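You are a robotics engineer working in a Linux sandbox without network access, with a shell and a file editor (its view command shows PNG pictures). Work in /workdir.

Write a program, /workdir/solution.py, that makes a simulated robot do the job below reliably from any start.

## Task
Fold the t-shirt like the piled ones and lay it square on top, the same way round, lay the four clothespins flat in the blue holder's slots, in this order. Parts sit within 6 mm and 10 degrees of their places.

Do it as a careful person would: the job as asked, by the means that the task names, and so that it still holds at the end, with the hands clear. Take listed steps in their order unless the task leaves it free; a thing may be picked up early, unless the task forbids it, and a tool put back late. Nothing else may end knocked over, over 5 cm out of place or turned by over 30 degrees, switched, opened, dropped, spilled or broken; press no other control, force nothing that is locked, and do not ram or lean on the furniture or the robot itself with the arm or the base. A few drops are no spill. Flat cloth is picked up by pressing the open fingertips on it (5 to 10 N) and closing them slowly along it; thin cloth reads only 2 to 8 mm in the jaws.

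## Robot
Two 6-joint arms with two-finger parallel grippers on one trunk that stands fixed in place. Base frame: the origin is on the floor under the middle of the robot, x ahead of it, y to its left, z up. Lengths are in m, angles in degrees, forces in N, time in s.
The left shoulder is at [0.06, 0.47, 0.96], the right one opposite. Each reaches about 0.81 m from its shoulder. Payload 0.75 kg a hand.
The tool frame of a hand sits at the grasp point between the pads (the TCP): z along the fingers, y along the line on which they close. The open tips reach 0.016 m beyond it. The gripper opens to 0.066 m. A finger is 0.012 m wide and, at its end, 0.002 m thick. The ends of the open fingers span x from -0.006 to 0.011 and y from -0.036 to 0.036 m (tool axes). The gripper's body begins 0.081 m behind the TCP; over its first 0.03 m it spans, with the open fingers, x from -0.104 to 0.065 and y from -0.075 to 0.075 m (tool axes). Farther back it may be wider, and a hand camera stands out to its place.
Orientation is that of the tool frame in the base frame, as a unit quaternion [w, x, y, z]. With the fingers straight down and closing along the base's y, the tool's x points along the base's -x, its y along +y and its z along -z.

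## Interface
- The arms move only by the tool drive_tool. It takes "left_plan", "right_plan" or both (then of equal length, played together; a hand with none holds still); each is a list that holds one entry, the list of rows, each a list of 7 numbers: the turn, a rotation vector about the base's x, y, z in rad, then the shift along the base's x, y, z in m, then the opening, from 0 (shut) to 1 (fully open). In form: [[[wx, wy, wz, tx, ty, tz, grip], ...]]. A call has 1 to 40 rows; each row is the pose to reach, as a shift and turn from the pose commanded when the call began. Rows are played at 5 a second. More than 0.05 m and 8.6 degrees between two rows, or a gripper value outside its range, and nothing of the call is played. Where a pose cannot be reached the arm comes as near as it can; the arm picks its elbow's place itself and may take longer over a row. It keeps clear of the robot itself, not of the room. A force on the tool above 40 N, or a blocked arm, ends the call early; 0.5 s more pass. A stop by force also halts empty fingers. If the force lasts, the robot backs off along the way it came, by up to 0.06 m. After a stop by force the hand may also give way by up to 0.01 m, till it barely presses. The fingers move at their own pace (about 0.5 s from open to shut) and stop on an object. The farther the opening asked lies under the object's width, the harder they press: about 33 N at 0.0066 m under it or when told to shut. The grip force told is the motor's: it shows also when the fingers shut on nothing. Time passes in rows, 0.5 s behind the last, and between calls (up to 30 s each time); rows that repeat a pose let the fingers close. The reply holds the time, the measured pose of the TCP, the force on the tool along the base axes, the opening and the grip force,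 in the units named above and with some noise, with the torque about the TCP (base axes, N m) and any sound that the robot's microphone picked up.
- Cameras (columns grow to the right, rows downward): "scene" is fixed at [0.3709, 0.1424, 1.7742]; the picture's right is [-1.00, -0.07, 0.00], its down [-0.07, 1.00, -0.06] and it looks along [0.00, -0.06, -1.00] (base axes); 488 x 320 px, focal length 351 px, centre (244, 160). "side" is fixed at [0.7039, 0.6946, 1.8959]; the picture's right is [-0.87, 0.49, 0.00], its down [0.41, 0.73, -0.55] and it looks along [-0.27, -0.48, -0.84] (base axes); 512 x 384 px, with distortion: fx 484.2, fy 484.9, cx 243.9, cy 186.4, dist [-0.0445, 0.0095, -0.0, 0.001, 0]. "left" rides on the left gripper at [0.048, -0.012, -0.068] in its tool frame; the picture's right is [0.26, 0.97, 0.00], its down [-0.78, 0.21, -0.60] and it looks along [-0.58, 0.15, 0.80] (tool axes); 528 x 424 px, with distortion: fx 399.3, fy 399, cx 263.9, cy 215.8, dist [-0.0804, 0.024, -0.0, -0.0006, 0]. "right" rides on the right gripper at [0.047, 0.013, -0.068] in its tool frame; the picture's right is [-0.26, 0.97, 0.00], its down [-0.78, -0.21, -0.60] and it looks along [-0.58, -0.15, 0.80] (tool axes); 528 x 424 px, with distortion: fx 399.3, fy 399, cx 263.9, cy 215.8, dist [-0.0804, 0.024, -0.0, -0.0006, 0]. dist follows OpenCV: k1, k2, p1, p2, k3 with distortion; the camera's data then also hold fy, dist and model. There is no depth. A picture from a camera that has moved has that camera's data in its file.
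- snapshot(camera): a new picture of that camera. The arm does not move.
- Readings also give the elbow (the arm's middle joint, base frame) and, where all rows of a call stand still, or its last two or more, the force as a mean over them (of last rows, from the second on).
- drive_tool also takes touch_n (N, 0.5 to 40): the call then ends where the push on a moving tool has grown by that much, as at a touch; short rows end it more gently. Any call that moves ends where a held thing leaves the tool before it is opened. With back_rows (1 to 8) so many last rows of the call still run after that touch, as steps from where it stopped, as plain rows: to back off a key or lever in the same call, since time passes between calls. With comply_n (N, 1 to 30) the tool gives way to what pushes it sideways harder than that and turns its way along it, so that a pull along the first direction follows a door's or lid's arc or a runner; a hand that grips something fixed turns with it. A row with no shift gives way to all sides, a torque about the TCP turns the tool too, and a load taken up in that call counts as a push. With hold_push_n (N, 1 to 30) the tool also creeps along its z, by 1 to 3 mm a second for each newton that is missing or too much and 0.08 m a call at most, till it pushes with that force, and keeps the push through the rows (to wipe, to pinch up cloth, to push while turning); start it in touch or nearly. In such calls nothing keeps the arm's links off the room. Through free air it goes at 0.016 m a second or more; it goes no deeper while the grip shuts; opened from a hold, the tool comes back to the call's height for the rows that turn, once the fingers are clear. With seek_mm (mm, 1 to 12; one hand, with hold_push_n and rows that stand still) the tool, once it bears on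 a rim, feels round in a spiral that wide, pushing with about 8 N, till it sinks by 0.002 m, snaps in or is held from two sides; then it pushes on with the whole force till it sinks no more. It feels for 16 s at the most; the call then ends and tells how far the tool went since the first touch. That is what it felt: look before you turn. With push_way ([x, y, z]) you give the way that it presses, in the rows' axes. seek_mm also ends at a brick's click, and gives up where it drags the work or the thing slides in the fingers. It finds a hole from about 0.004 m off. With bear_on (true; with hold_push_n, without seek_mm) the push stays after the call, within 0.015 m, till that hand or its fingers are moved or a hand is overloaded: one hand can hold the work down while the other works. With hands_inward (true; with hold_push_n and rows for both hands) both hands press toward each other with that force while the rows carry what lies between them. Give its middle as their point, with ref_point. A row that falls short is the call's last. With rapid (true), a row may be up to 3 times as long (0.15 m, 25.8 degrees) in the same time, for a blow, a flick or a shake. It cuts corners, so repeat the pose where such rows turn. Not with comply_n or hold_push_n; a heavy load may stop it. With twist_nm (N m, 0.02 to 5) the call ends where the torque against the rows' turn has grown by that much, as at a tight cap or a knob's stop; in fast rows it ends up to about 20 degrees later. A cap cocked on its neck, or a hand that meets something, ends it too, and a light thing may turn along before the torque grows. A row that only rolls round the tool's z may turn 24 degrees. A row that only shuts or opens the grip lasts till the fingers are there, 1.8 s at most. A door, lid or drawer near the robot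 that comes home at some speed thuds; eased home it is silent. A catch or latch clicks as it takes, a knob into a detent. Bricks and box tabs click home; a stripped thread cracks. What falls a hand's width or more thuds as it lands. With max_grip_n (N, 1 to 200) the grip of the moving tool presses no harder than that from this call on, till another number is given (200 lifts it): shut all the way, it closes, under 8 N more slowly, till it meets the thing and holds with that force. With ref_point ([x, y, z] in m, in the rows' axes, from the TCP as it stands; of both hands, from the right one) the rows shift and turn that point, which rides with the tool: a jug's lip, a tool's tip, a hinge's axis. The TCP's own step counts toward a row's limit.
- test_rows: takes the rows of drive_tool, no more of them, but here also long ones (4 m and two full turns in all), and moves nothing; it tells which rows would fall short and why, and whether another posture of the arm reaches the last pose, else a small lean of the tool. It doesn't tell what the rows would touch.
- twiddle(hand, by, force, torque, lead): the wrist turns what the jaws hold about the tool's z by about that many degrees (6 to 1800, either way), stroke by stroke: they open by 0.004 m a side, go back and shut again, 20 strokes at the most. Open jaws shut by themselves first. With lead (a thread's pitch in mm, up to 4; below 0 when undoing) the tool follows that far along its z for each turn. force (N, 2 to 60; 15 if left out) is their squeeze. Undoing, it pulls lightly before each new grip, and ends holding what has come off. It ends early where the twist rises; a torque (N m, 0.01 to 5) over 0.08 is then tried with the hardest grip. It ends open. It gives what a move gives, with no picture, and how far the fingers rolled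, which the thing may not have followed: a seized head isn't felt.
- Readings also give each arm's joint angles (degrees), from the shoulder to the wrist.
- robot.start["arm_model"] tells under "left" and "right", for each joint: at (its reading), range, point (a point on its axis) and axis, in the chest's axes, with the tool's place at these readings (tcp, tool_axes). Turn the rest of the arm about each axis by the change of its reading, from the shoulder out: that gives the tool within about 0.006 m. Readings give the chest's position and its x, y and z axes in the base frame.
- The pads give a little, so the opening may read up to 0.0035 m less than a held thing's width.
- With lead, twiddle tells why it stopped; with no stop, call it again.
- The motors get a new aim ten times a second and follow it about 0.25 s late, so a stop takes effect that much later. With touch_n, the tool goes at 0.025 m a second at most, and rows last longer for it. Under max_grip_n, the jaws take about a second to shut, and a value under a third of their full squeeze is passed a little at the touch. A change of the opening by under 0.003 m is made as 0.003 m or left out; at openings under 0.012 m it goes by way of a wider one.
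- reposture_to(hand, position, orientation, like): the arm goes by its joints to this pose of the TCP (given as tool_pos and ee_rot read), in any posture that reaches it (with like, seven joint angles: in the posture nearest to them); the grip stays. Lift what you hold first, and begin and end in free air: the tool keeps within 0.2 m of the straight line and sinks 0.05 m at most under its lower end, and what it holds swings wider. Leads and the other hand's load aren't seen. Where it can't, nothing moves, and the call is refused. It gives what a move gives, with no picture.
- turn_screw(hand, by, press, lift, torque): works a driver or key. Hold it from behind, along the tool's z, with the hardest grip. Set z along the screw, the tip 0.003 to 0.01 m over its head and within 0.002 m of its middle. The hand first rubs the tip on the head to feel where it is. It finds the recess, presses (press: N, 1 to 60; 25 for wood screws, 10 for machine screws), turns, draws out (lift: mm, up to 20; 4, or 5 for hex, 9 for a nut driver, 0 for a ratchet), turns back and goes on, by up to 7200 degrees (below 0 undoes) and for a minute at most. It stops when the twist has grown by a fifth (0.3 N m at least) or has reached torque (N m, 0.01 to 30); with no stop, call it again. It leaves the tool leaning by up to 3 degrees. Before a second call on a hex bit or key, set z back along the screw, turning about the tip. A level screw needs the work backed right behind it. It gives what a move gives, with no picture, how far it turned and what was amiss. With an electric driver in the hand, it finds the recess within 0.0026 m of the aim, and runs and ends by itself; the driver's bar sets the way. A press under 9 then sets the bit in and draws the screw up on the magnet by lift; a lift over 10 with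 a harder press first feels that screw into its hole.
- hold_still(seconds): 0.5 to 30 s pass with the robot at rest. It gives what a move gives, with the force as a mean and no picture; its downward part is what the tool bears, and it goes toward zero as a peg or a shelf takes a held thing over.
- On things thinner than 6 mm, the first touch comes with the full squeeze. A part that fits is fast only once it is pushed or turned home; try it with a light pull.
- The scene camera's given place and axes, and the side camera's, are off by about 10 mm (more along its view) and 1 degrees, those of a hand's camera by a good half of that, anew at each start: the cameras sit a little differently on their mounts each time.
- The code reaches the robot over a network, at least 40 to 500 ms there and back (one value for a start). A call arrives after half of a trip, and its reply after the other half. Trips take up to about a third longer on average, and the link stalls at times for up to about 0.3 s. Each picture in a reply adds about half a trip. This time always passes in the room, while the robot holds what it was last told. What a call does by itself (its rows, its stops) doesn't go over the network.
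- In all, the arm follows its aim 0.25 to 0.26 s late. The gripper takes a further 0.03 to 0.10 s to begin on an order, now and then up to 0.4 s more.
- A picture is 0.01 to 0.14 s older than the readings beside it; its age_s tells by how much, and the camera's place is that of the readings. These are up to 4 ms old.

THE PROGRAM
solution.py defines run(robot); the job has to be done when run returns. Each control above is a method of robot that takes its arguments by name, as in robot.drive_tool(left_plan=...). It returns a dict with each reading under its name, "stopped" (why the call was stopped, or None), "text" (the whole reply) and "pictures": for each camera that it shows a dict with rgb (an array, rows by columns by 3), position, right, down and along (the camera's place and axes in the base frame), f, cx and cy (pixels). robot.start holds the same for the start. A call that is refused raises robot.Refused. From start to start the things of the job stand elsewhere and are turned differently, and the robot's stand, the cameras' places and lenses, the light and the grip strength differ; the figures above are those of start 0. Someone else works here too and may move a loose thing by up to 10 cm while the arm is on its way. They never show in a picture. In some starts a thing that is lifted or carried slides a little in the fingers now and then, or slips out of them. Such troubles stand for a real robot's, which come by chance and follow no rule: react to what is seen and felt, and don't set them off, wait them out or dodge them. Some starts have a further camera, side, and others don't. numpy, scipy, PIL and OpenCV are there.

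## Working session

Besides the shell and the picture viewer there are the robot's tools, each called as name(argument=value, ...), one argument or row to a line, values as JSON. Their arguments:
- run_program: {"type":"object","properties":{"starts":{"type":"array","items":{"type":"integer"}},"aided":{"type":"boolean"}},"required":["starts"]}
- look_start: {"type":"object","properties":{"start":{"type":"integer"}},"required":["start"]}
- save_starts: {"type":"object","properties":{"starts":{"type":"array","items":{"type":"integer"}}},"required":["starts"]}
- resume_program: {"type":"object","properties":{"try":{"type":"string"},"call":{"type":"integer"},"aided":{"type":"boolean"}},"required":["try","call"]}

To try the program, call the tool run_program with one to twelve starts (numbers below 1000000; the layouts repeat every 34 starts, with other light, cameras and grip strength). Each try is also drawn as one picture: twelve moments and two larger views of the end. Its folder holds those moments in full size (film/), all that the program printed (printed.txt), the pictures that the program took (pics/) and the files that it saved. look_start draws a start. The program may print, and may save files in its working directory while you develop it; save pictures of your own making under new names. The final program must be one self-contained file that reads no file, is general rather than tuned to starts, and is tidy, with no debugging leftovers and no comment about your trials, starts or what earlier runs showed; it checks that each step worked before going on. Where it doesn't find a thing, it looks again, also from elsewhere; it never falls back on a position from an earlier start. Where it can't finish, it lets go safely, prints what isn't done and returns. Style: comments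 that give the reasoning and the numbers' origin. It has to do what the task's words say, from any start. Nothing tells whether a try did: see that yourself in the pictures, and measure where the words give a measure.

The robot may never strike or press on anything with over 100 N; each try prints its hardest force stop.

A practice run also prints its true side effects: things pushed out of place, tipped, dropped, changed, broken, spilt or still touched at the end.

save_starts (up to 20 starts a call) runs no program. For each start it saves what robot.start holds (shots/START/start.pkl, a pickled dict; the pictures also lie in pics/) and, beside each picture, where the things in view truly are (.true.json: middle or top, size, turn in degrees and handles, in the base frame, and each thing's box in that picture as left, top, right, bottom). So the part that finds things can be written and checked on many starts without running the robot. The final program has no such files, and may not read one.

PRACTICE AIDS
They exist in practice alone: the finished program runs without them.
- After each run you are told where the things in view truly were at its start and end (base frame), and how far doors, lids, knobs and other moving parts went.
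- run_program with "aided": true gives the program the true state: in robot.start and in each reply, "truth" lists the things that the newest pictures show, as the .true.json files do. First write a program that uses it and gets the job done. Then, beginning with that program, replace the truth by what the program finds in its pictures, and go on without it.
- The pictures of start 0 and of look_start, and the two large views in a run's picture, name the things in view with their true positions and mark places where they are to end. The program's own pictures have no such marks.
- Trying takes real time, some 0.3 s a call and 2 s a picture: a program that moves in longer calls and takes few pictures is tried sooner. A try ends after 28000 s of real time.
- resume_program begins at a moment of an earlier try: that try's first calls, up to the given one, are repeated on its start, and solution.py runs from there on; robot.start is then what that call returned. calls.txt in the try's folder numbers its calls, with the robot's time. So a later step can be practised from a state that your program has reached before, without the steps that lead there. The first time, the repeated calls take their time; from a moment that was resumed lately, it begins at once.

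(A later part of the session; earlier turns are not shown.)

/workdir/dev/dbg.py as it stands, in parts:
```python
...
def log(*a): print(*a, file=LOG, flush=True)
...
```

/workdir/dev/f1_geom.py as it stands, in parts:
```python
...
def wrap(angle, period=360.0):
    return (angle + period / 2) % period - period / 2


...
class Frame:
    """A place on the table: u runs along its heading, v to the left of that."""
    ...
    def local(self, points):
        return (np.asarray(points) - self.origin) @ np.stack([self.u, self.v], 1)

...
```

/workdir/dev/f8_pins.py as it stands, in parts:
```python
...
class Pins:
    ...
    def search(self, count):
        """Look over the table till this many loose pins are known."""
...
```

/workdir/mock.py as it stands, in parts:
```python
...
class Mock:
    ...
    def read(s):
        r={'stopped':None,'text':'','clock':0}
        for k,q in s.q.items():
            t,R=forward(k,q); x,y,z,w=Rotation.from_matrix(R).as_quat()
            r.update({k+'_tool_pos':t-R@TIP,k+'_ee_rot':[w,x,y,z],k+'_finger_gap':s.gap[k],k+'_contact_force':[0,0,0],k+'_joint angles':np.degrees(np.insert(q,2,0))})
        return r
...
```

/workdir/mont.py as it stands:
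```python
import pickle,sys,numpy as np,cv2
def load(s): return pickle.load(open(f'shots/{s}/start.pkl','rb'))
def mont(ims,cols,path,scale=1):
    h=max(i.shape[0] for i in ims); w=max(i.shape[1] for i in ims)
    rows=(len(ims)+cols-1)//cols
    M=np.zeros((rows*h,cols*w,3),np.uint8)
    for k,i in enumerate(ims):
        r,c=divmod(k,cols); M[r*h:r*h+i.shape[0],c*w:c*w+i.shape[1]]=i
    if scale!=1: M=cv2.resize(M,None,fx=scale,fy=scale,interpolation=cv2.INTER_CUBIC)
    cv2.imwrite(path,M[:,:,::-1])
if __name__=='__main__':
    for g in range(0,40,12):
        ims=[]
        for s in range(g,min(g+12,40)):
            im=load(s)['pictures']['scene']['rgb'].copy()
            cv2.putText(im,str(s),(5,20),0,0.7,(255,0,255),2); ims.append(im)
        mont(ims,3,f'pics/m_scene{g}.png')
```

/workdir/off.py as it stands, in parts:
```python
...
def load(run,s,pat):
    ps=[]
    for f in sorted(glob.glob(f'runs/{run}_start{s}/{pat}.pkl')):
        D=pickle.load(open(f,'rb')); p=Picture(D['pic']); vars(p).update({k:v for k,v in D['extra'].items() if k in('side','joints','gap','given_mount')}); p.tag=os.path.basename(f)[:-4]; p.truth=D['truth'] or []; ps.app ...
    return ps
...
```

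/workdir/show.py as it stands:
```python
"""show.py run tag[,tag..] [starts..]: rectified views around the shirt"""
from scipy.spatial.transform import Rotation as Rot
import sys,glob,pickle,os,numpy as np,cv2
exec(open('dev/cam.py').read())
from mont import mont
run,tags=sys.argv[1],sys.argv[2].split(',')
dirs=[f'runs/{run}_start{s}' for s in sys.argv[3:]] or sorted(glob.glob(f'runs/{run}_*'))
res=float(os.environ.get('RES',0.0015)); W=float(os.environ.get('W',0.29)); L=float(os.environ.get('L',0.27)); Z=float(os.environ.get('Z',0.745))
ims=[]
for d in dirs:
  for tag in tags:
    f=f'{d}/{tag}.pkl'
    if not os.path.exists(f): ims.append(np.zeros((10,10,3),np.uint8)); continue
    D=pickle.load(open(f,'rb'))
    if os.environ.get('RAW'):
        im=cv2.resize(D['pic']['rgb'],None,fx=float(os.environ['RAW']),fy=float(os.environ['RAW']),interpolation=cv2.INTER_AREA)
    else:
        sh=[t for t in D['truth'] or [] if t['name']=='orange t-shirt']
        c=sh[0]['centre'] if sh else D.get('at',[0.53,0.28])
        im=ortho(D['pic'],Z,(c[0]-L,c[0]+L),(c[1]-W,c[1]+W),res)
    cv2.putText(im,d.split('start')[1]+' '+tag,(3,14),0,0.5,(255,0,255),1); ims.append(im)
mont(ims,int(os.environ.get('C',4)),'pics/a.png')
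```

View /workdir/pics/a.png

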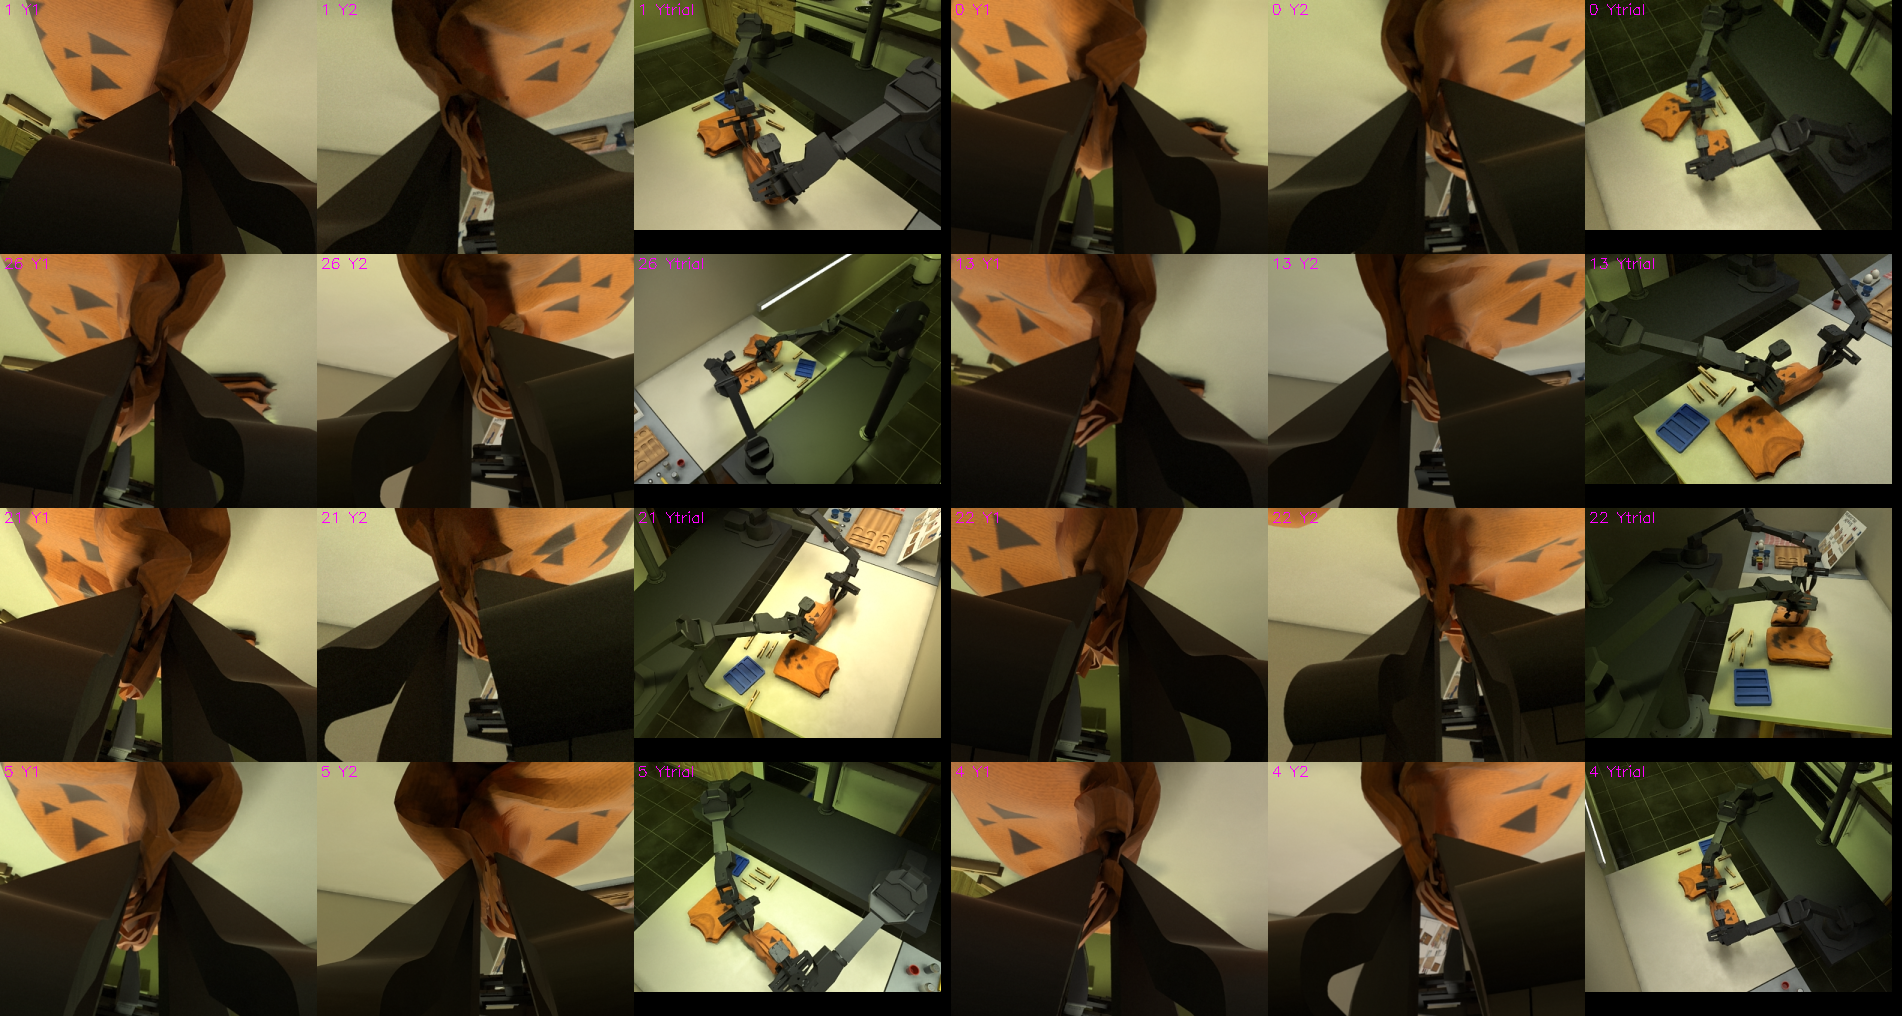

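```bash
cd /workdir; ls dev old
```

```text
dev:
base.py
cam.py
dbg.py
e1.py
e2.py
e3.py
e4.py
e5.py
f1_geom.py
f2_cam.py
f3_arm.py
f4_calib.py
f5_find.py
f6_survey.py
f7_cloth.py
f8_pins.py
f9_run.py
hooks.py
kin.py
vars.py
x1.py
x2.py
x3.py
x4.py
x5.py
x6.py
x7.py
x8.py
xc.py
xd.py
xe.py
y1.py
y2.py
y3.py
y4.py
y5.py
y6.py
y7.py
z1.py
z2.py
z3.py

old:
dev018
dev022
dev024
dev025
dev027
dev028
dev031
dev034
```

```bash
cd /workdir; cat dev/f1_geom.py dev/f3_arm.py
```

```text
from collections import namedtuple
from functools import cached_property

import cv2
import numpy as np
from scipy.optimize import least_squares
from scipy.spatial.transform import Rotation

# ---------------------------------------------------------------- geometry
# Metres throughout. Headings and leans are in degrees, joint angles in radians.

TABLE = 0.74                                  # height of the table top
UP = np.array([0.0, 0.0, 1.0])
DOWN = np.diag([-1.0, 1.0, -1.0])             # tool axes, fingers down and closing along y
TIP = np.array([0.003, 0.0, 0.016])           # middle of the fingers' ends, tool frame
FULL_GAP = 0.066


class Unfinished(Exception):
    """A step that could not be done."""


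def unit(heading):
    """Level unit vector with this heading."""
    return np.array([np.cos(np.radians(heading)), np.sin(np.radians(heading)), 0.0])


def heading_of(v):
    return float(np.degrees(np.arctan2(v[1], v[0])))


def wrap(angle, period=360.0):
    return (angle + period / 2) % period - period / 2


def turn(rotvec):
    return Rotation.from_rotvec(rotvec).as_matrix()


def rotvec(R):
    return Rotation.from_matrix(R).as_rotvec()


def about_y(a):
    return np.array([[np.cos(a), 0, np.sin(a)], [0, 1, 0], [-np.sin(a), 0, np.cos(a)]])


def about_z(a):
    return np.array([[np.cos(a), -np.sin(a), 0], [np.sin(a), np.cos(a), 0], [0, 0, 1]])


def tipped(lean, toward):
    """The turn that swings downward fingers by `lean` toward a heading."""
    return turn(unit(toward - 90) * np.radians(lean))


def tool_axes(yaw, lean=0.0, toward=None):
    """Fingers down, the camera facing `yaw`, the jaws closing across it; then leaned."""
    return tipped(lean, yaw if toward is None else toward) @ about_z(np.radians(yaw)) @ DOWN


def blend(R0, R1, share):
    return turn(rotvec(R1 @ R0.T) * share) @ R0


class Frame:
    """A place on the table: u runs along its heading, v to the left of that."""

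    def __init__(self, x, y, yaw):
        self.origin, self.yaw = np.array([x, y, TABLE]), yaw
        self.u, self.v = unit(yaw), unit(yaw + 90)

    def __call__(self, u, v, height=0.0):
        return self.origin + u * self.u + v * self.v + height * UP

    def local(self, points):
        return (np.asarray(points) - self.origin) @ np.stack([self.u, self.v], 1)

    def grid(self, half, step, height=0.0):
        """A level square of points round the origin: rows along u, columns along v."""
        line = np.arange(-round(half / step), round(half / step) + 1) * step
        return self(line[:, None, None], line[:, None], height)

    def shifted(self, u, v, yaw=0.0):
        return frame_at(self(u, v), self.yaw + yaw)


def frame_at(point, yaw):
    return Frame(point[0], point[1], yaw)


def between(a, b, share):
    return frame_at(a.origin + (b.origin - a.origin) * share, a.yaw + wrap(b.yaw - a.yaw) * share)


def apart(a, b):
    """Distance of two points as seen from above."""
    return float(np.hypot(a[0] - b[0], a[1] - b[1]))


def nearest(frames, point, within):
    frame = min(frames, key=lambda frame: apart(frame.origin, point), default=None)
    return frame if frame and apart(frame.origin, point) < within else None


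def signed_distance(points, polygon):
    """Distance of 2-D points from an anticlockwise polygon, negative inside."""
    side = np.roll(polygon, -1, 0) - polygon
    to = points[:, None] - polygon
    off = to - np.clip((to * side).sum(-1) / (side * side).sum(-1), 0, 1)[..., None] * side
    size = np.linalg.norm(off, axis=-1)
    each, k = np.arange(len(points)), size.argmin(1)
    return size[each, k] * np.sign(side[k, 1] * off[each, k, 0] - side[k, 0] * off[each, k, 1])


def box(length, width):
    """An anticlockwise rectangle about the origin."""
    return np.array([[1, -1], [1, 1], [-1, 1], [-1, -1]]) * [length / 2, width / 2]


def hull(points):
    """The anticlockwise convex polygon round points, as seen from above."""
    return cv2.convexHull(np.array(points, np.float32)[:, :2].copy())[:, 0].astype(float)


def footprint(*things):
    """The convex polygon round some things, each a frame and an outline in it."""
    return hull([frame(u, v) for frame, polygon in things for u, v in polygon])


def mirrored(half):
    """An anticlockwise polygon from its left half, given from back to front."""
    return np.array([(u, -v) for u, v in half] + [(u, v) for u, v in half[::-1] if v])


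def robust_fit(misses, doubt, scales):
    """Least squares whose misses count less beyond each scale in turn; `doubt` holds the unknowns near 0."""
    x, doubt = np.zeros(len(doubt)), np.asarray(doubt)
    for scale in scales:
        for _ in range(4):
            miss = misses(x)
            slope = np.stack([misses(x + step) - miss for step in np.eye(len(x)) * 1e-5], 1) / 1e-5
            weight = 1 / (1 + (miss / scale) ** 2) / scale ** 2
            x = x - np.linalg.solve(slope.T @ (slope * weight[:, None]) + np.diag(doubt ** -2.0),
                                    slope.T @ (weight * miss) + x / doubt ** 2)
    return x
# ---------------------------------------------------------------- arms

# Both arms, from robot.start["arm_model"]: the shoulder turns and pitches, the elbow
# pitches, the wrist rolls, pitches and rolls. The rolls of the left arm are mirrored.
SHOULDER = {"left": np.array([0.06, 0.47, 0.96]), "right": np.array([0.06, -0.47, 0.96])}
MIRROR = {"left": -1.0, "right": 1.0}
UPPER_ARM, FOREARM, HAND = np.array([0.06, 0.0, 0.3]), 0.3, 0.2
SHOULDER_STOP, ROLL_STOP = np.radians([70, 175])
# By test_rows, the gripper's body (0.09 behind the fingertips) meets the trunk if its middle comes nearer than this x.
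TRUNK = 0.24


def forward(side, q):
    """Fingertip and tool axes at six joint angles."""
    m = MIRROR[side]
    upper = about_z(m * q[0]) @ about_y(q[1])
    fore = upper @ about_y(q[2])
    R = fore @ about_z(m * q[3]) @ about_y(q[4]) @ about_z(m * q[5])
    return SHOULDER[side] + upper @ UPPER_ARM + fore[:, 2] * FOREARM + R @ (TIP + HAND * UP), R


def inverse(side, tip, R, near):
    """Joint angles for a pose, with the elbow up and the wrist's two rolls close to those of `near`."""
    m = MIRROR[side]
    wrist = tip - R @ (TIP + HAND * UP) - SHOULDER[side]
    swing, out = np.arctan2(wrist[1], wrist[0]), np.hypot(wrist[0], wrist[1])
    a, b, crook = np.linalg.norm(UPPER_ARM), FOREARM, np.arctan2(UPPER_ARM[0], UPPER_ARM[2])
    bend = np.arccos(np.clip((wrist @ wrist - a * a - b * b) / (2 * a * b), -1, 1))
    pitch = np.arctan2(out, wrist[2]) - np.arctan2(b * np.sin(bend), a + b * np.cos(bend)) - crook
    W = (about_z(swing) @ about_y(pitch + bend + crook) @ about_z(m * near[3])).T @ R
    # With the wrist straight to within a few degrees the pose says nothing of the forearm's roll: it stays.
    x, y = W[:2, 2]
    roll = np.arctan2(2 * x * y, x * x - y * y + max(0.06 ** 2 - x * x - y * y, 0)) / 2
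    W = about_z(roll).T @ W
    nod = np.arctan2(W[0, 2], W[2, 2])
    W = about_y(nod).T @ W
    last = near[5] + wrap(m * np.arctan2(W[1, 0], W[0, 0]) - near[5], 2 * np.pi)
    return np.array([m * swing, pitch, bend + crook, near[3] + m * roll, nod, last])


# Friction makes each joint stop short of its command by about this much, in the way it last moved.
DEAD_BAND = np.radians([0.35, 0.58, 0.42, 0.22, 0.22, 0.35])
ROW_STEP, ROW_TURN = 0.036, 6.5        # leaves room under drive_tool's 0.05 m and 8.6 degrees for the above


class Arm:
    """One arm, moved in true fingertip poses: its joints' errors and friction are allowed for."""

    def __init__(self, robot, side, reading):
        self.robot, self.side = robot, side
        self.reading = reading         # the newest readings, shared by both arms
        self.grip = float(np.clip(self.gap / FULL_GAP, 0, 1))
        self.offsets = np.zeros(6)     # true minus read joint angles
        self.shift = np.zeros(3)       # true minus told place of the shoulder
        self.slack = np.zeros(6)       # how far each joint's command is ahead of the joint
        self.mount = None              # the hand camera's place and axes in the tool frame, once calibrated

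    @property
    def gap(self):
        return self.reading[self.side + "_finger_gap"]

    @property
    def force(self):
        return np.array(self.reading[self.side + "_contact_force"])

    def read_pose(self):
        w, x, y, z = self.reading[self.side + "_ee_rot"]
        R = Rotation.from_quat([x, y, z, w]).as_matrix()
        return np.array(self.reading[self.side + "_tool_pos"]) + R @ TIP, R

    @property
    def joints(self):
        told = np.radians(self.reading[self.side + "_joint angles"])[[0, 1, 3, 4, 5, 6]]
        return inverse(self.side, *self.read_pose(), told)      # finer than the told angles

    def pose_at(self, q):
        """The true pose at read joint angles."""
        tip, R = forward(self.side, q + self.offsets)
        return tip + self.shift, R

    def joints_at(self, tip, R, near):
        return inverse(self.side, tip - self.shift, R, near + self.offsets) - self.offsets

    @property
    def tip(self):
        return self.pose_at(self.joints)[0]

    @property
    def axes(self):
        return self.pose_at(self.joints)[1]

    def away(self, point):
        """The heading from the shoulder to a point."""
        return heading_of(point - SHOULDER[self.side])

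    def distance(self, point):
        return apart(point, SHOULDER[self.side])

    def easy_yaw(self, point, yaw):
        """Of `yaw` and its opposite, the one that keeps the last joint far from its stops."""
        return self.away(point) + wrap(yaw - self.away(point), 180)

    def spare(self, tip, R):
        """How far a pose is from the arm's limits: the full stretch, low down the shoulder's stop, and the trunk."""
        wrist = tip - R @ (TIP + HAND * UP) - SHOULDER[self.side] - self.shift
        out, height = np.hypot(wrist[..., 0], wrist[..., 1]), wrist[..., 2]
        elbow = about_y(SHOULDER_STOP + self.offsets[1]) @ UPPER_ARM
        low = elbow[0] + np.sqrt(np.maximum(FOREARM ** 2 - (height - elbow[2]) ** 2, 0)) - 0.004 - out
        high = np.linalg.norm(UPPER_ARM) + FOREARM - 0.008 - np.hypot(out, height)
        return np.minimum(np.where(height < 0.09, low, high), tip[..., 0] - 0.09 * R[0, 2] - TRUNK)

    def first_reachable(self, poses, margin=0.015):
        """The first of some poses with this much to spare, else the one with the most."""
        return max(poses, key=lambda pose: min(self.spare(*pose), margin))

    def reaching(self, tip, R):
        """This pose, its fingers swung as little as it takes toward the slant that reaches farthest out, or in."""
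        farthest = tipped(64, self.away(tip) if tip[0] > TRUNK + 0.06 or self.distance(tip) > 0.58 else 180) @ -UP
        axis = np.cross(R[:, 2], farthest)
        swing = axis / max(np.linalg.norm(axis), 1e-9) * np.arctan2(np.linalg.norm(axis), R[:, 2] @ farthest)
        return self.first_reachable([(tip, turn(swing * share) @ R) for share in np.linspace(0, 1, 65)], 0.012)

    def rows_for(self, poses, grips):
        """drive_tool's rows for true poses; the joint commands and slack that they end on; where each joint last turned."""
        q, slack, rows = self.joints, self.slack, []
        tip0, R0 = forward(self.side, q + slack)
        last, last_R, turned_at = tip0 - R0 @ TIP, R0, q
        for pose, opening in zip(poses, grips):
            goal = self.joints_at(*pose, q)
            ahead = np.where(abs(goal - q) > np.radians(0.04), np.sign(goal - q) * DEAD_BAND, slack)
            turned_at = np.where(ahead * slack <= 0, q, turned_at)
            q, slack = goal, ahead
            tip, R = forward(self.side, q + slack)
            # Where friction or a joint's stop asks for more than one row may do, later rows catch up.
            step, swing = tip - R @ TIP - last, rotvec(R @ last_R.T)
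            last = last + step * min(1, 0.048 / max(np.linalg.norm(step), 1e-9))
            last_R = turn(swing * min(1, np.radians(8.3) / max(np.linalg.norm(swing), 1e-9))) @ last_R
            rows.append([*rotvec(last_R @ R0.T), *(last - tip0 + R0 @ TIP), opening])
        return rows, (q + slack, slack, turned_at)

    def note_slack(self, command, slack, turned_at):
        """A joint that has clearly moved on trails by its whole dead band; any other by what is left over."""
        moving = (self.joints - turned_at) * np.sign(slack) > np.radians(0.3)
        self.slack = np.where(moving, slack, np.clip(command - self.joints, -DEAD_BAND, DEAD_BAND))

    def send(self, rows, **options):
        return play({self: rows}, **options)

    def move(self, way, grip=None, pace=1.0, **options):
        return move({self: way}, grip, pace, **options)

    def set_gap(self, gap, **options):
        """Open or shut the jaws where they are. A call may end early as cloth shifts in them, so it is repeated."""
        for _ in range(3):
            if self.send([[0] * 6 + [min(gap / FULL_GAP, 1)]] * 2, **options):
                break

    def lower(self, tip, R, heights):
        """Down to these heights over a pose, a call each: every step takes out the last one's error
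        without a joint having to turn back."""
        for height in heights:
            self.move([(tip + UP * height, R)])

    def travel(self, tip, R, grip=None):
        """Through free air by the joints, which keeps the wrist's rolls off their stops, and not lower than need be."""
        # Of the wrist's two postures, the one that nods forward leads on to far and high poses without a half turn.
        postures = [self.joints_at(tip, R, np.radians([0, 0, 0, roll, 0, 0])) for roll in (0, 50, -50)]
        start, goal = self.joints, max(postures, key=lambda q: q[4] > 0 and abs(q[5]) < ROLL_STOP)
        way, floor = [], min(self.tip[2], tip[2])
        for share in np.linspace(0, 1, int(np.degrees(abs(goal - start)).max() / 12) + 2)[1:]:
            point, axes = self.pose_at(start + (goal - start) * share)
            way.append((np.r_[point[:2], max(point[2], floor)], axes))
        return self.move(way, grip)

    def rise(self, height):
        """Straight up to at least this height over the table."""
        tip = np.r_[self.tip[:2], TABLE + height]
        if tip[2] > self.tip[2] + 0.005:
            self.move([self.reaching(tip, self.axes)])

    def park(self):
        """Out of the other arm's way and of the cameras' view."""
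        self.rise(0.14)
        self.travel(SHOULDER[self.side] + [0.26, -0.02 * MIRROR[self.side], 0.06], tool_axes(0), 1.0)

    def look(self):
        """A new picture from the hand camera, placed where the camera truly is."""
        self.reading.update(self.robot.snapshot(camera=self.side))
        picture = Picture(self.reading["pictures"][self.side])
        tip, R = self.read_pose()
        picture.side, picture.joints, picture.gap = self.side, self.joints, self.gap
        picture.given_mount = R.T @ (picture.place - tip) + TIP, R.T @ picture.axes
        if self.mount:
            picture.place, picture.axes = self.camera_at(picture.joints)
            picture.hidden = finger_mask(picture, self.mount, self.gap)
        return picture

    def camera_at(self, q):
        tip, R = self.pose_at(q)
        return tip + R @ (self.mount[0] - TIP), R @ self.mount[1]

    def view(self, spot, distance, yaw, lean=-15, grip=1.0):
        """A picture that shows a spot from this distance, in the part that the open fingers leave free.

        The spot lies 25 degrees off the fingers' way, so a lean of -25 looks straight down.
        """
        camera = self.mount[0] - TIP if self.mount else np.array([0.045, 0.012 * MIRROR[self.side], -0.084])
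        sight = camera + ([0.006, 0, 0] - camera) * distance / 0.093       # between the fingertips, just short of them
        choice = [tipped(more, self.away(spot)) @ tool_axes(yaw, lean) for more in sorted(range(-30, 61, 2), key=abs)]
        self.travel(*self.first_reachable([(spot - R @ sight, R) for R in choice], 0.02), grip)
        return self.look()


def play(plans, **options):
    """Play each arm's rows of turn, shift and opening together. True if they ran to their end."""
    lead = next(iter(plans))
    lead.reading.update(lead.robot.drive_tool(
        **{arm.side + "_plan": [np.array(rows, float).tolist()] for arm, rows in plans.items()}, **options))
    for arm, rows in plans.items():
        arm.grip = float(rows[-1][6])
        if lead.reading["stopped"]:
            arm.slack = np.zeros(6)    # a stop sets the command to where the tool got
    return not lead.reading["stopped"]


def move(ways, grip=None, pace=1.0, **options):
    """Take arms through poses (tip, axes) in step and in straight lines; the opening goes evenly to `grip`."""
    poses = {arm: [(arm.tip, arm.axes)] for arm in ways}
    for goals in zip(*ways.values()):
        legs = [(arm, *poses[arm][-1], *goal) for arm, goal in zip(ways, goals)]
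        n = 1
        for _, tip0, R0, tip, R in legs:
            swing = np.linalg.norm(rotvec(R @ R0.T))
            rows = max((np.linalg.norm(tip - tip0) + TIP[2] * swing) / ROW_STEP, np.degrees(swing) / ROW_TURN)
            n = max(n, int(rows / pace) + 1)
        for arm, tip0, R0, tip, R in legs:
            poses[arm] += [(tip0 + (tip - tip0) * k / n, blend(R0, R, k / n)) for k in range(1, n + 1)]
    count = len(next(iter(poses.values())))
    grips = {arm: np.linspace(arm.grip, arm.grip if grip is None else grip, count) for arm in ways}
    for first in range(1, count, 40):
        plans = {arm: arm.rows_for(poses[arm][first:first + 40], grips[arm][first:]) for arm in ways}
        if not play({arm: rows for arm, (rows, _) in plans.items()}, **options):
            return False
        for arm, (_, end) in plans.items():
            arm.note_slack(*end)
    return True
```

```bash
cd /workdir
cat > shift.py <<'E'
"""hem corners relative to the neck, before the flip and after"""
exec(open('off.py').read())
import re
rows=[]
for d in sys.argv[1:]:
    if not os.path.exists(d+'/E0.pkl') or not os.path.exists(d+'/Y0.pkl'): continue
    def T(tag): return pickle.load(open(f'{d}/{tag}.pkl','rb'))['truth'] or []
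    def sh(tag): return [t for t in T(tag) if t['name']=='orange t-shirt']
    pl=sorted([t for t in T('E0') if t['name']=='folded orange t-shirt'],key=lambda t:-t['centre'][2])
    if not pl or not sh('Y0'): continue
    F=Frame(*pl[0]['centre'][:2],wrap(pl[0]['yaw']+90))
    L=open(d+'/log.txt').read(); Y=L.split('== Y')[1]
    m=re.search(r'\[([-\d. ]+)\] ([-\d.]+)\n',Y); S=Frame(*map(float,m.group(1).split()),float(m.group(2)))
    def rel(tag,F):
        t=sh(tag)[0]; n=F.local(np.array(t['neck'])); oc=np.array([F.local(np.array(q)) for q in t['own_corners']]); c=np.sort(F.local(np.array(t['corners']))[:,0])[:2].mean()
        return [*(oc[:,0]-n[0])*1000,(n[0]-c)*1000,*(oc[:2,1]-n[1])*1000]
    row=[*rel('Y0',S),*rel('E0',F)]; rows.append(row)
    fmt='before hem(%4.0f %4.0f) sh(%4.0f %4.0f) neck-fold %3.0f hemv(%3.0f %3.0f) | after hem(%4.0f %4.0f) sh(%4.0f %4.0f) neck-fold %3.0f hemv(%3.0f %3.0f)'
    print('%12s'%d[5:],fmt%tuple(row))
print('%12s'%'mean',fmt%tuple(np.mean(rows,0))); print('%12s'%'sd',fmt%tuple(np.std(rows,0)))
E
python3 shift.py runs/035_*; python3 shift.py runs/034_*;  python3 shift.py runs/033_* | tail -2; python3 shift.py runs/032_* | tail -2; python3 - <<'E'
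import pickle
D=pickle.load(open('/workdir/runs/035_start1/E0.pkl','rb'))
for t in D['truth']:
    if 'shirt' in t['name']: print(t)
E
```

```text
  035_start0 before hem(  -2  -34) sh( -87  -81) neck-fold 205 hemv(-40  44) | after hem(  21    1) sh( -80  -77) neck-fold 186 hemv( 50 -35)
  035_start1 before hem( -11  -29) sh( -96  -95) neck-fold 201 hemv(-61  62) | after hem(  12  -12) sh( -83  -92) neck-fold 175 hemv( 50 -57)
 035_start10 before hem(  -7  -19) sh( -86  -94) neck-fold 208 hemv(-54  47) | after hem(  31   12) sh( -99 -116) neck-fold 175 hemv( 37 -56)
 035_start13 before hem( -20  -22) sh( -90  -91) neck-fold 209 hemv(-30  38) | after hem(   7   -2) sh( -92  -84) neck-fold 186 hemv( 32 -26)
 035_start15 before hem( -10  -27) sh( -90  -97) neck-fold 212 hemv(-32  68) | after hem(  18   -6) sh( -83  -98) neck-fold 187 hemv( 33 -64)
 035_start21 before hem( -17  -30) sh( -94  -84) neck-fold 202 hemv(-28  53) | after hem(  29   20) sh( -68  -58) neck-fold 165 hemv( 40 -24)
 035_start22 before hem( -31  -36) sh( -91  -98) neck-fold 200 hemv(-49  43) | after hem(  -4  -11) sh( -85  -97) neck-fold 181 hemv( 45 -45)
 035_start23 before hem(  -5   -3) sh( -87  -99) neck-fold 201 hemv(-58  43) | after hem(  29   27) sh( -85  -96) neck-fold 172 hemv( 61 -38)
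 035_start26 before hem( -17  -25) sh( -82  -91) neck-fold 213 hemv(-94  43) | after hem(   1    3) sh( -96  -85) neck-fold 190 hemv( 84 -51)
 035_start27 before hem(  -5   -8) sh( -93  -92) neck-fold 209 hemv(-41  44) | after hem(  19    9) sh( -92 -112) neck-fold 178 hemv( 43 -33)
  035_start4 before hem( -13  -15) sh( -86  -86) neck-fold 210 hemv(-26  44) | after hem(  10   12) sh( -90  -89) neck-fold 174 hemv( 26 -36)
  035_start5 before hem( -28  -47) sh( -88  -98) neck-fold 213 hemv(-69  57) | after hem(  -3   -8) sh( -91  -90) neck-fold 180 hemv( 73 -39)
        mean before hem( -14  -25) sh( -89  -92) neck-fold 207 hemv(-48  49) | after hem(  14    4) sh( -87  -91) neck-fold 179 hemv( 48 -42)
          sd before hem(   9   12) sh(   4    6) neck-fold   5 hemv( 19   9) | after hem(  12   12) sh(   8   15) neck-fold   7 hemv( 17  12)
  034_start0 before hem( -18  -34) sh( -85  -92) neck-fold 204 hemv(-31  44) | after hem(   2   -9) sh( -84  -84) neck-fold 190 hemv( 26 -51)
  034_start1 before hem( -20  -20) sh( -94  -88) neck-fold 206 hemv(-55  38) | after hem(   1    5) sh( -87  -82) neck-fold 191 hemv( 50 -50)
 034_start10 before hem(   8  -18) sh( -91  -99) neck-fold 196 hemv(-55  47) | after hem(   9   14) sh( -83  -82) neck-fold 172 hemv( 49 -46)
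 034_start11 before hem(   4  -20) sh( -88  -99) neck-fold 204 hemv(-38  55) | after hem(  39   -1) sh( -75  -81) neck-fold 170 hemv( 46 -45)
 034_start13 before hem(  -3  -22) sh( -91  -96) neck-fold 203 hemv(-70  48) | after hem(  57   32) sh( -46  -53) neck-fold 148 hemv( 69 -49)
 034_start15 before hem(  -5  -20) sh( -94 -102) neck-fold 200 hemv(-56  62) | after hem(  27   13) sh( -92  -83) neck-fold 164 hemv( 27 -58)
 034_start26 before hem(  -6  -38) sh( -86  -97) neck-fold 203 hemv(-43  67) | after hem(  -3   -8) sh( -89  -79) neck-fold 179 hemv( 43 -66)
 034_start27 before hem(  -9  -29) sh( -86  -93) neck-fold 197 hemv(-38  68) | after hem(  23   21) sh( -76  -77) neck-fold 168 hemv( 25 -72)
 034_start31 before hem(   0    6) sh( -91  -97) neck-fold 194 hemv(-35  47) | after hem(  39   47) sh( -86  -75) neck-fold 162 hemv( 43 -33)
 034_start32 before hem( -10  -35) sh( -84  -92) neck-fold 196 hemv(-48  63) | after hem(  26    3) sh( -77  -75) neck-fold 171 hemv( 42 -50)
  034_start4 before hem(  -2  -15) sh( -94  -95) neck-fold 202 hemv(-59  41) | after hem(  23    7) sh( -96  -85) neck-fold 176 hemv( 57 -40)
  034_start5 before hem( -25  -39) sh( -93 -102) neck-fold 209 hemv(-27  47) | after hem(  -2   -5) sh( -69  -73) neck-fold 170 hemv( 39 -32)
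        mean before hem(  -7  -24) sh( -90  -96) neck-fold 201 hemv(-46  52) | after hem(  20   10) sh( -80  -78) neck-fold 172 hemv( 43 -49)
          sd before hem(   9   12) sh(   4    4) neck-fold   4 hemv( 12  10) | after hem(  18   16) sh(  13    8) neck-fold  11 hemv( 12  11)
        mean before hem( -33  -44) sh( -88  -94) neck-fold 211 hemv(-50  51) | after hem(  -1  -66) sh( -74  -85) neck-fold 182 hemv( 48  -6)
          sd before hem(  15   17) sh(   4    7) neck-fold   8 hemv( 12   9) | after hem(  23   79) sh(  18   22) neck-fold  20 hemv( 15  60)
{'name': 'orange t-shirt', 'centre': [0.485, -0.105, 0.796], 'corners': [[0.387, -0.184, 0.794], [0.567, -0.224, 0.795], [0.617, -0.081, 0.793], [0.422, 0.003, 0.795]], 'top_z': 0.819, 'own_corners': [[0.595, -0.078, 0.81], [0.556, -0.181, 0.8], [0.502, -0.056, 0.801], [0.482, -0.137, 0.801]], 'lies_open': 0.27, 'neck': [0.576, -0.126, 0.794]}
{'name': 'folded orange t-shirt', 'centre': [0.502, -0.119, 0.771], 'size': [0.189, 0.229, 0.021], 'yaw': -98.0, 'tilt': 0, 'foot_top_z': [0.761, 0.782]}
{'name': 'folded orange t-shirt', 'centre': [0.514, -0.125, 0.75], 'size': [0.189, 0.229, 0.021], 'yaw': -101.0, 'tilt': 0, 'foot_top_z': [0.738, 0.762]}Traceback (most recent call last):
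  File "/workdir/shift.py", line 20, in <module>
    print('%12s'%'mean',fmt%tuple(np.mean(rows,0))); print('%12s'%'sd',fmt%tuple(np.std(rows,0)))
                        ^^^
NameError: name 'fmt' is not defined
```

```bash
cd /workdir; C=6 RAW=0.6 python3 show.py 035 Y0,E1 1 0 26 13 21 22 5 4 10 | tail -3
```

```text
(no output)
```

View /workdir/pics/a.png

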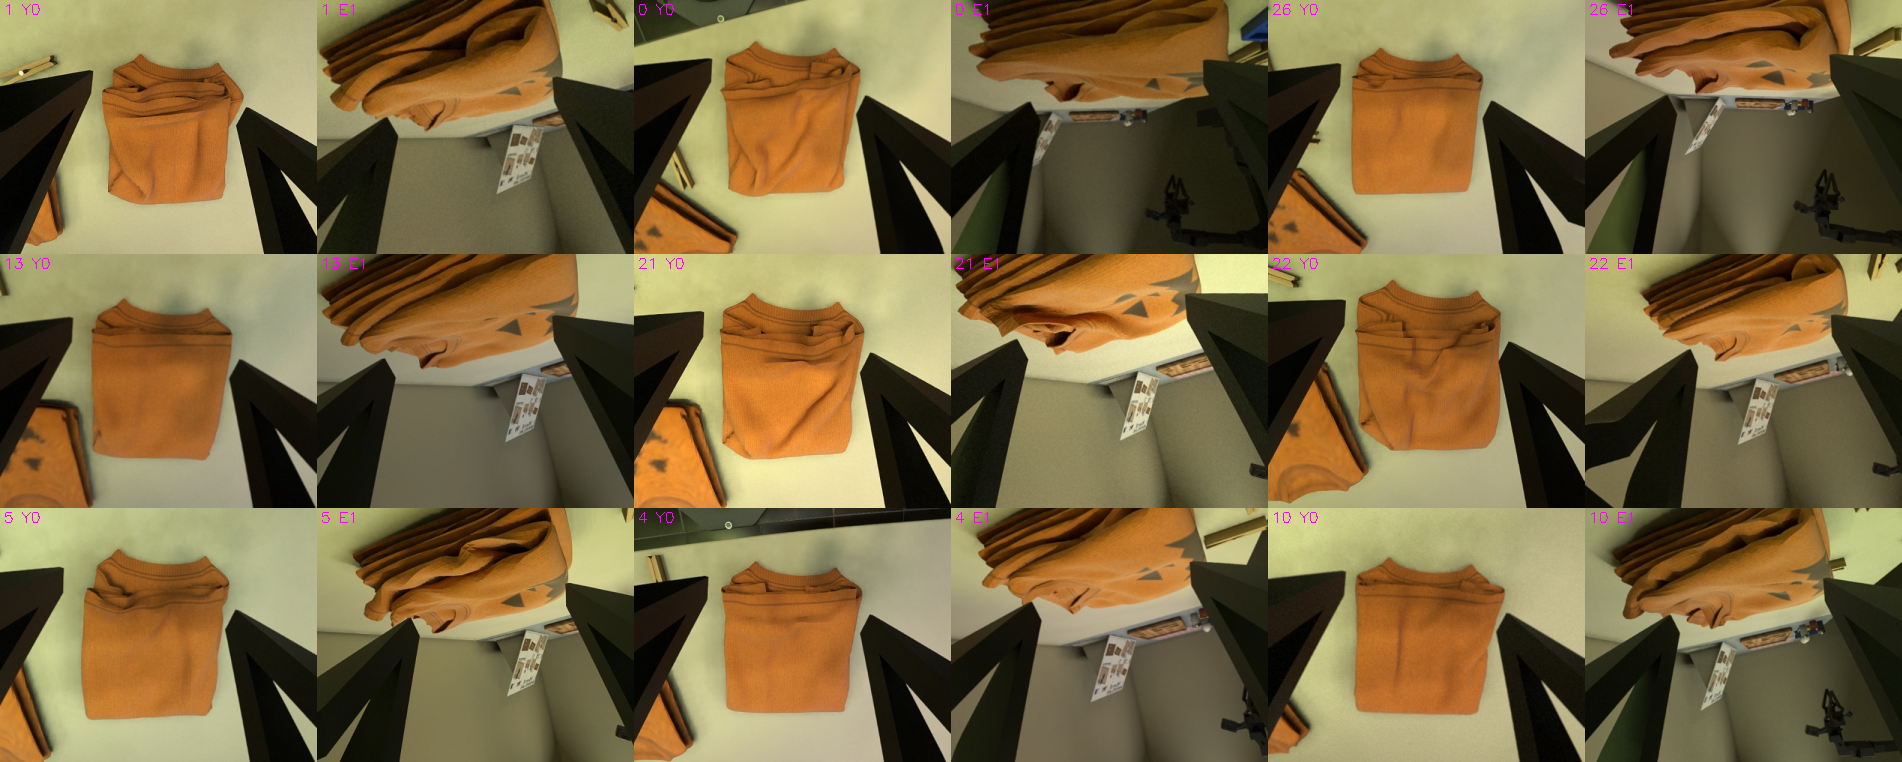

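```bash
cd /workdir; cat rect.py; ls runs/035_start26/M*; PILE=1 H=0.19 W=0.16 RES=0.0007 Z=0.042 C=4 python3 rect.py 035 M3 26 10 4 13; cp pics/a.png pics/b.png;  PILE=1 H=0.19 W=0.16 RES=0.0007 Z=0.068 C=4 python3 rect.py 035 E0 26 10 4 13; python3 - <<'E'
import cv2,numpy as np
a=cv2.imread('/workdir/pics/b.png'); b=cv2.imread('/workdir/pics/a.png'); print(a.shape,b.shape)
w=max(a.shape[1],b.shape[1]); pad=lambda x: np.pad(x,((0,0),(0,w-x.shape[1]),(0,0)))
cv2.imwrite('/workdir/pics/a.png',np.vstack([pad(a),pad(b)]))
E
```

```text
"""rect.py run tag[,tag] [starts]: pictures rectified round the true shirt (or picture middle), 2 cm grid ticks; env Z, H(half), RES, C, YAW"""
exec(open('off.py').read())
run,tags=sys.argv[1],sys.argv[2].split(',')
dirs=[f'runs/{run}_start{s}' for s in sys.argv[3:]] or sorted(glob.glob(f'runs/{run}_*'))
E=lambda k,d: float(os.environ.get(k,d)); res,H,Z=E('RES',0.001),E('H',0.15),E('Z',0.015); W=E('W',H); ims=[]
for d in dirs:
  for tag in tags:
    if not os.path.exists(f'{d}/{tag}.pkl'): ims.append(np.zeros((10,10,3),np.uint8)); continue
    D=pickle.load(open(f'{d}/{tag}.pkl','rb')); p=Picture(D['pic']); p.truth=D['truth'] or []
    sh=things(p,'orange t-shirt'); pl=things(p,'folded orange t-shirt')
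    F=frame_at(sh[0]['centre'] if sh else D['at'],E('YAW',0))
    if os.environ.get('PILE') and pl: F=Frame(*pl[0]['centre'][:2],wrap(pl[0]['yaw']+90))
    u=np.arange(H,-H,-res); v=np.arange(W,-W,-res); im=p.sample(p.rgb,F(u[:,None,None],v[:,None],Z)).clip(0,255).astype(np.uint8)
    px=lambda q:(int((W-q[1])/res),int((H-q[0])/res))
    for a in np.arange(-.3,.301,.05):
      for b in np.arange(-.3,.301,.05): cv2.circle(im,px((a,b)),1,(255,255,255),-1)
    if os.environ.get('PILE'): cv2.rectangle(im,px((.1145,.0945)),px((-.1145,-.0945)),(0,255,255),1)
    if sh:
      for q,c in zip(sh[0]['own_corners'][:2]+[sh[0]['neck']],[(255,0,0),(0,0,255),(0,255,0)]): cv2.circle(im,px(F.local(np.array(q))),3,c,1)
    cv2.putText(im,d.split('start')[1]+' '+tag+(f" {round((sh[0]['top_z']-TABLE)*1000)}" if sh else ''),(3,14),0,0.5,(255,0,255),1); ims.append(im)
mont(ims,int(E('C',6)),'pics/a.png')
runs/035_start26/M0.pkl
runs/035_start26/M1.pkl
(543, 1832, 3) (543, 1832, 3)
```

```bash
cd /workdir; cp pics/a.png pics/c.png;  PILE=1 H=0.19 W=0.16 RES=0.0007 Z=0.068 C=4 python3 rect.py 035 E0 26 10 4 13; cp pics/a.png pics/b.png; sed -i "s/F=frame_at(sh\[0\]\['centre'\] if sh else D\['at'\],E('YAW',0))/F=frame_at(sh[0]['centre'] if sh else D.get('at',[.5,0]),E('YAW',0))/" rect.py; PILE=1 H=0.19 W=0.16 RES=0.0007 Z=0.042 C=4 python3 rect.py 035 M1 26 10 4 13;  python3 - <<'E'
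import cv2,numpy as np
a=cv2.imread('/workdir/pics/b.png'); b=cv2.imread('/workdir/pics/a.png'); print(a.shape,b.shape)
w=max(a.shape[1],b.shape[1]); pad=lambda x: np.pad(x,((0,0),(0,w-x.shape[1]),(0,0)))
cv2.imwrite('/workdir/pics/a.png',np.vstack([pad(b),pad(a)]))
E
```

```text
(543, 1832, 3) (543, 1832, 3)
```

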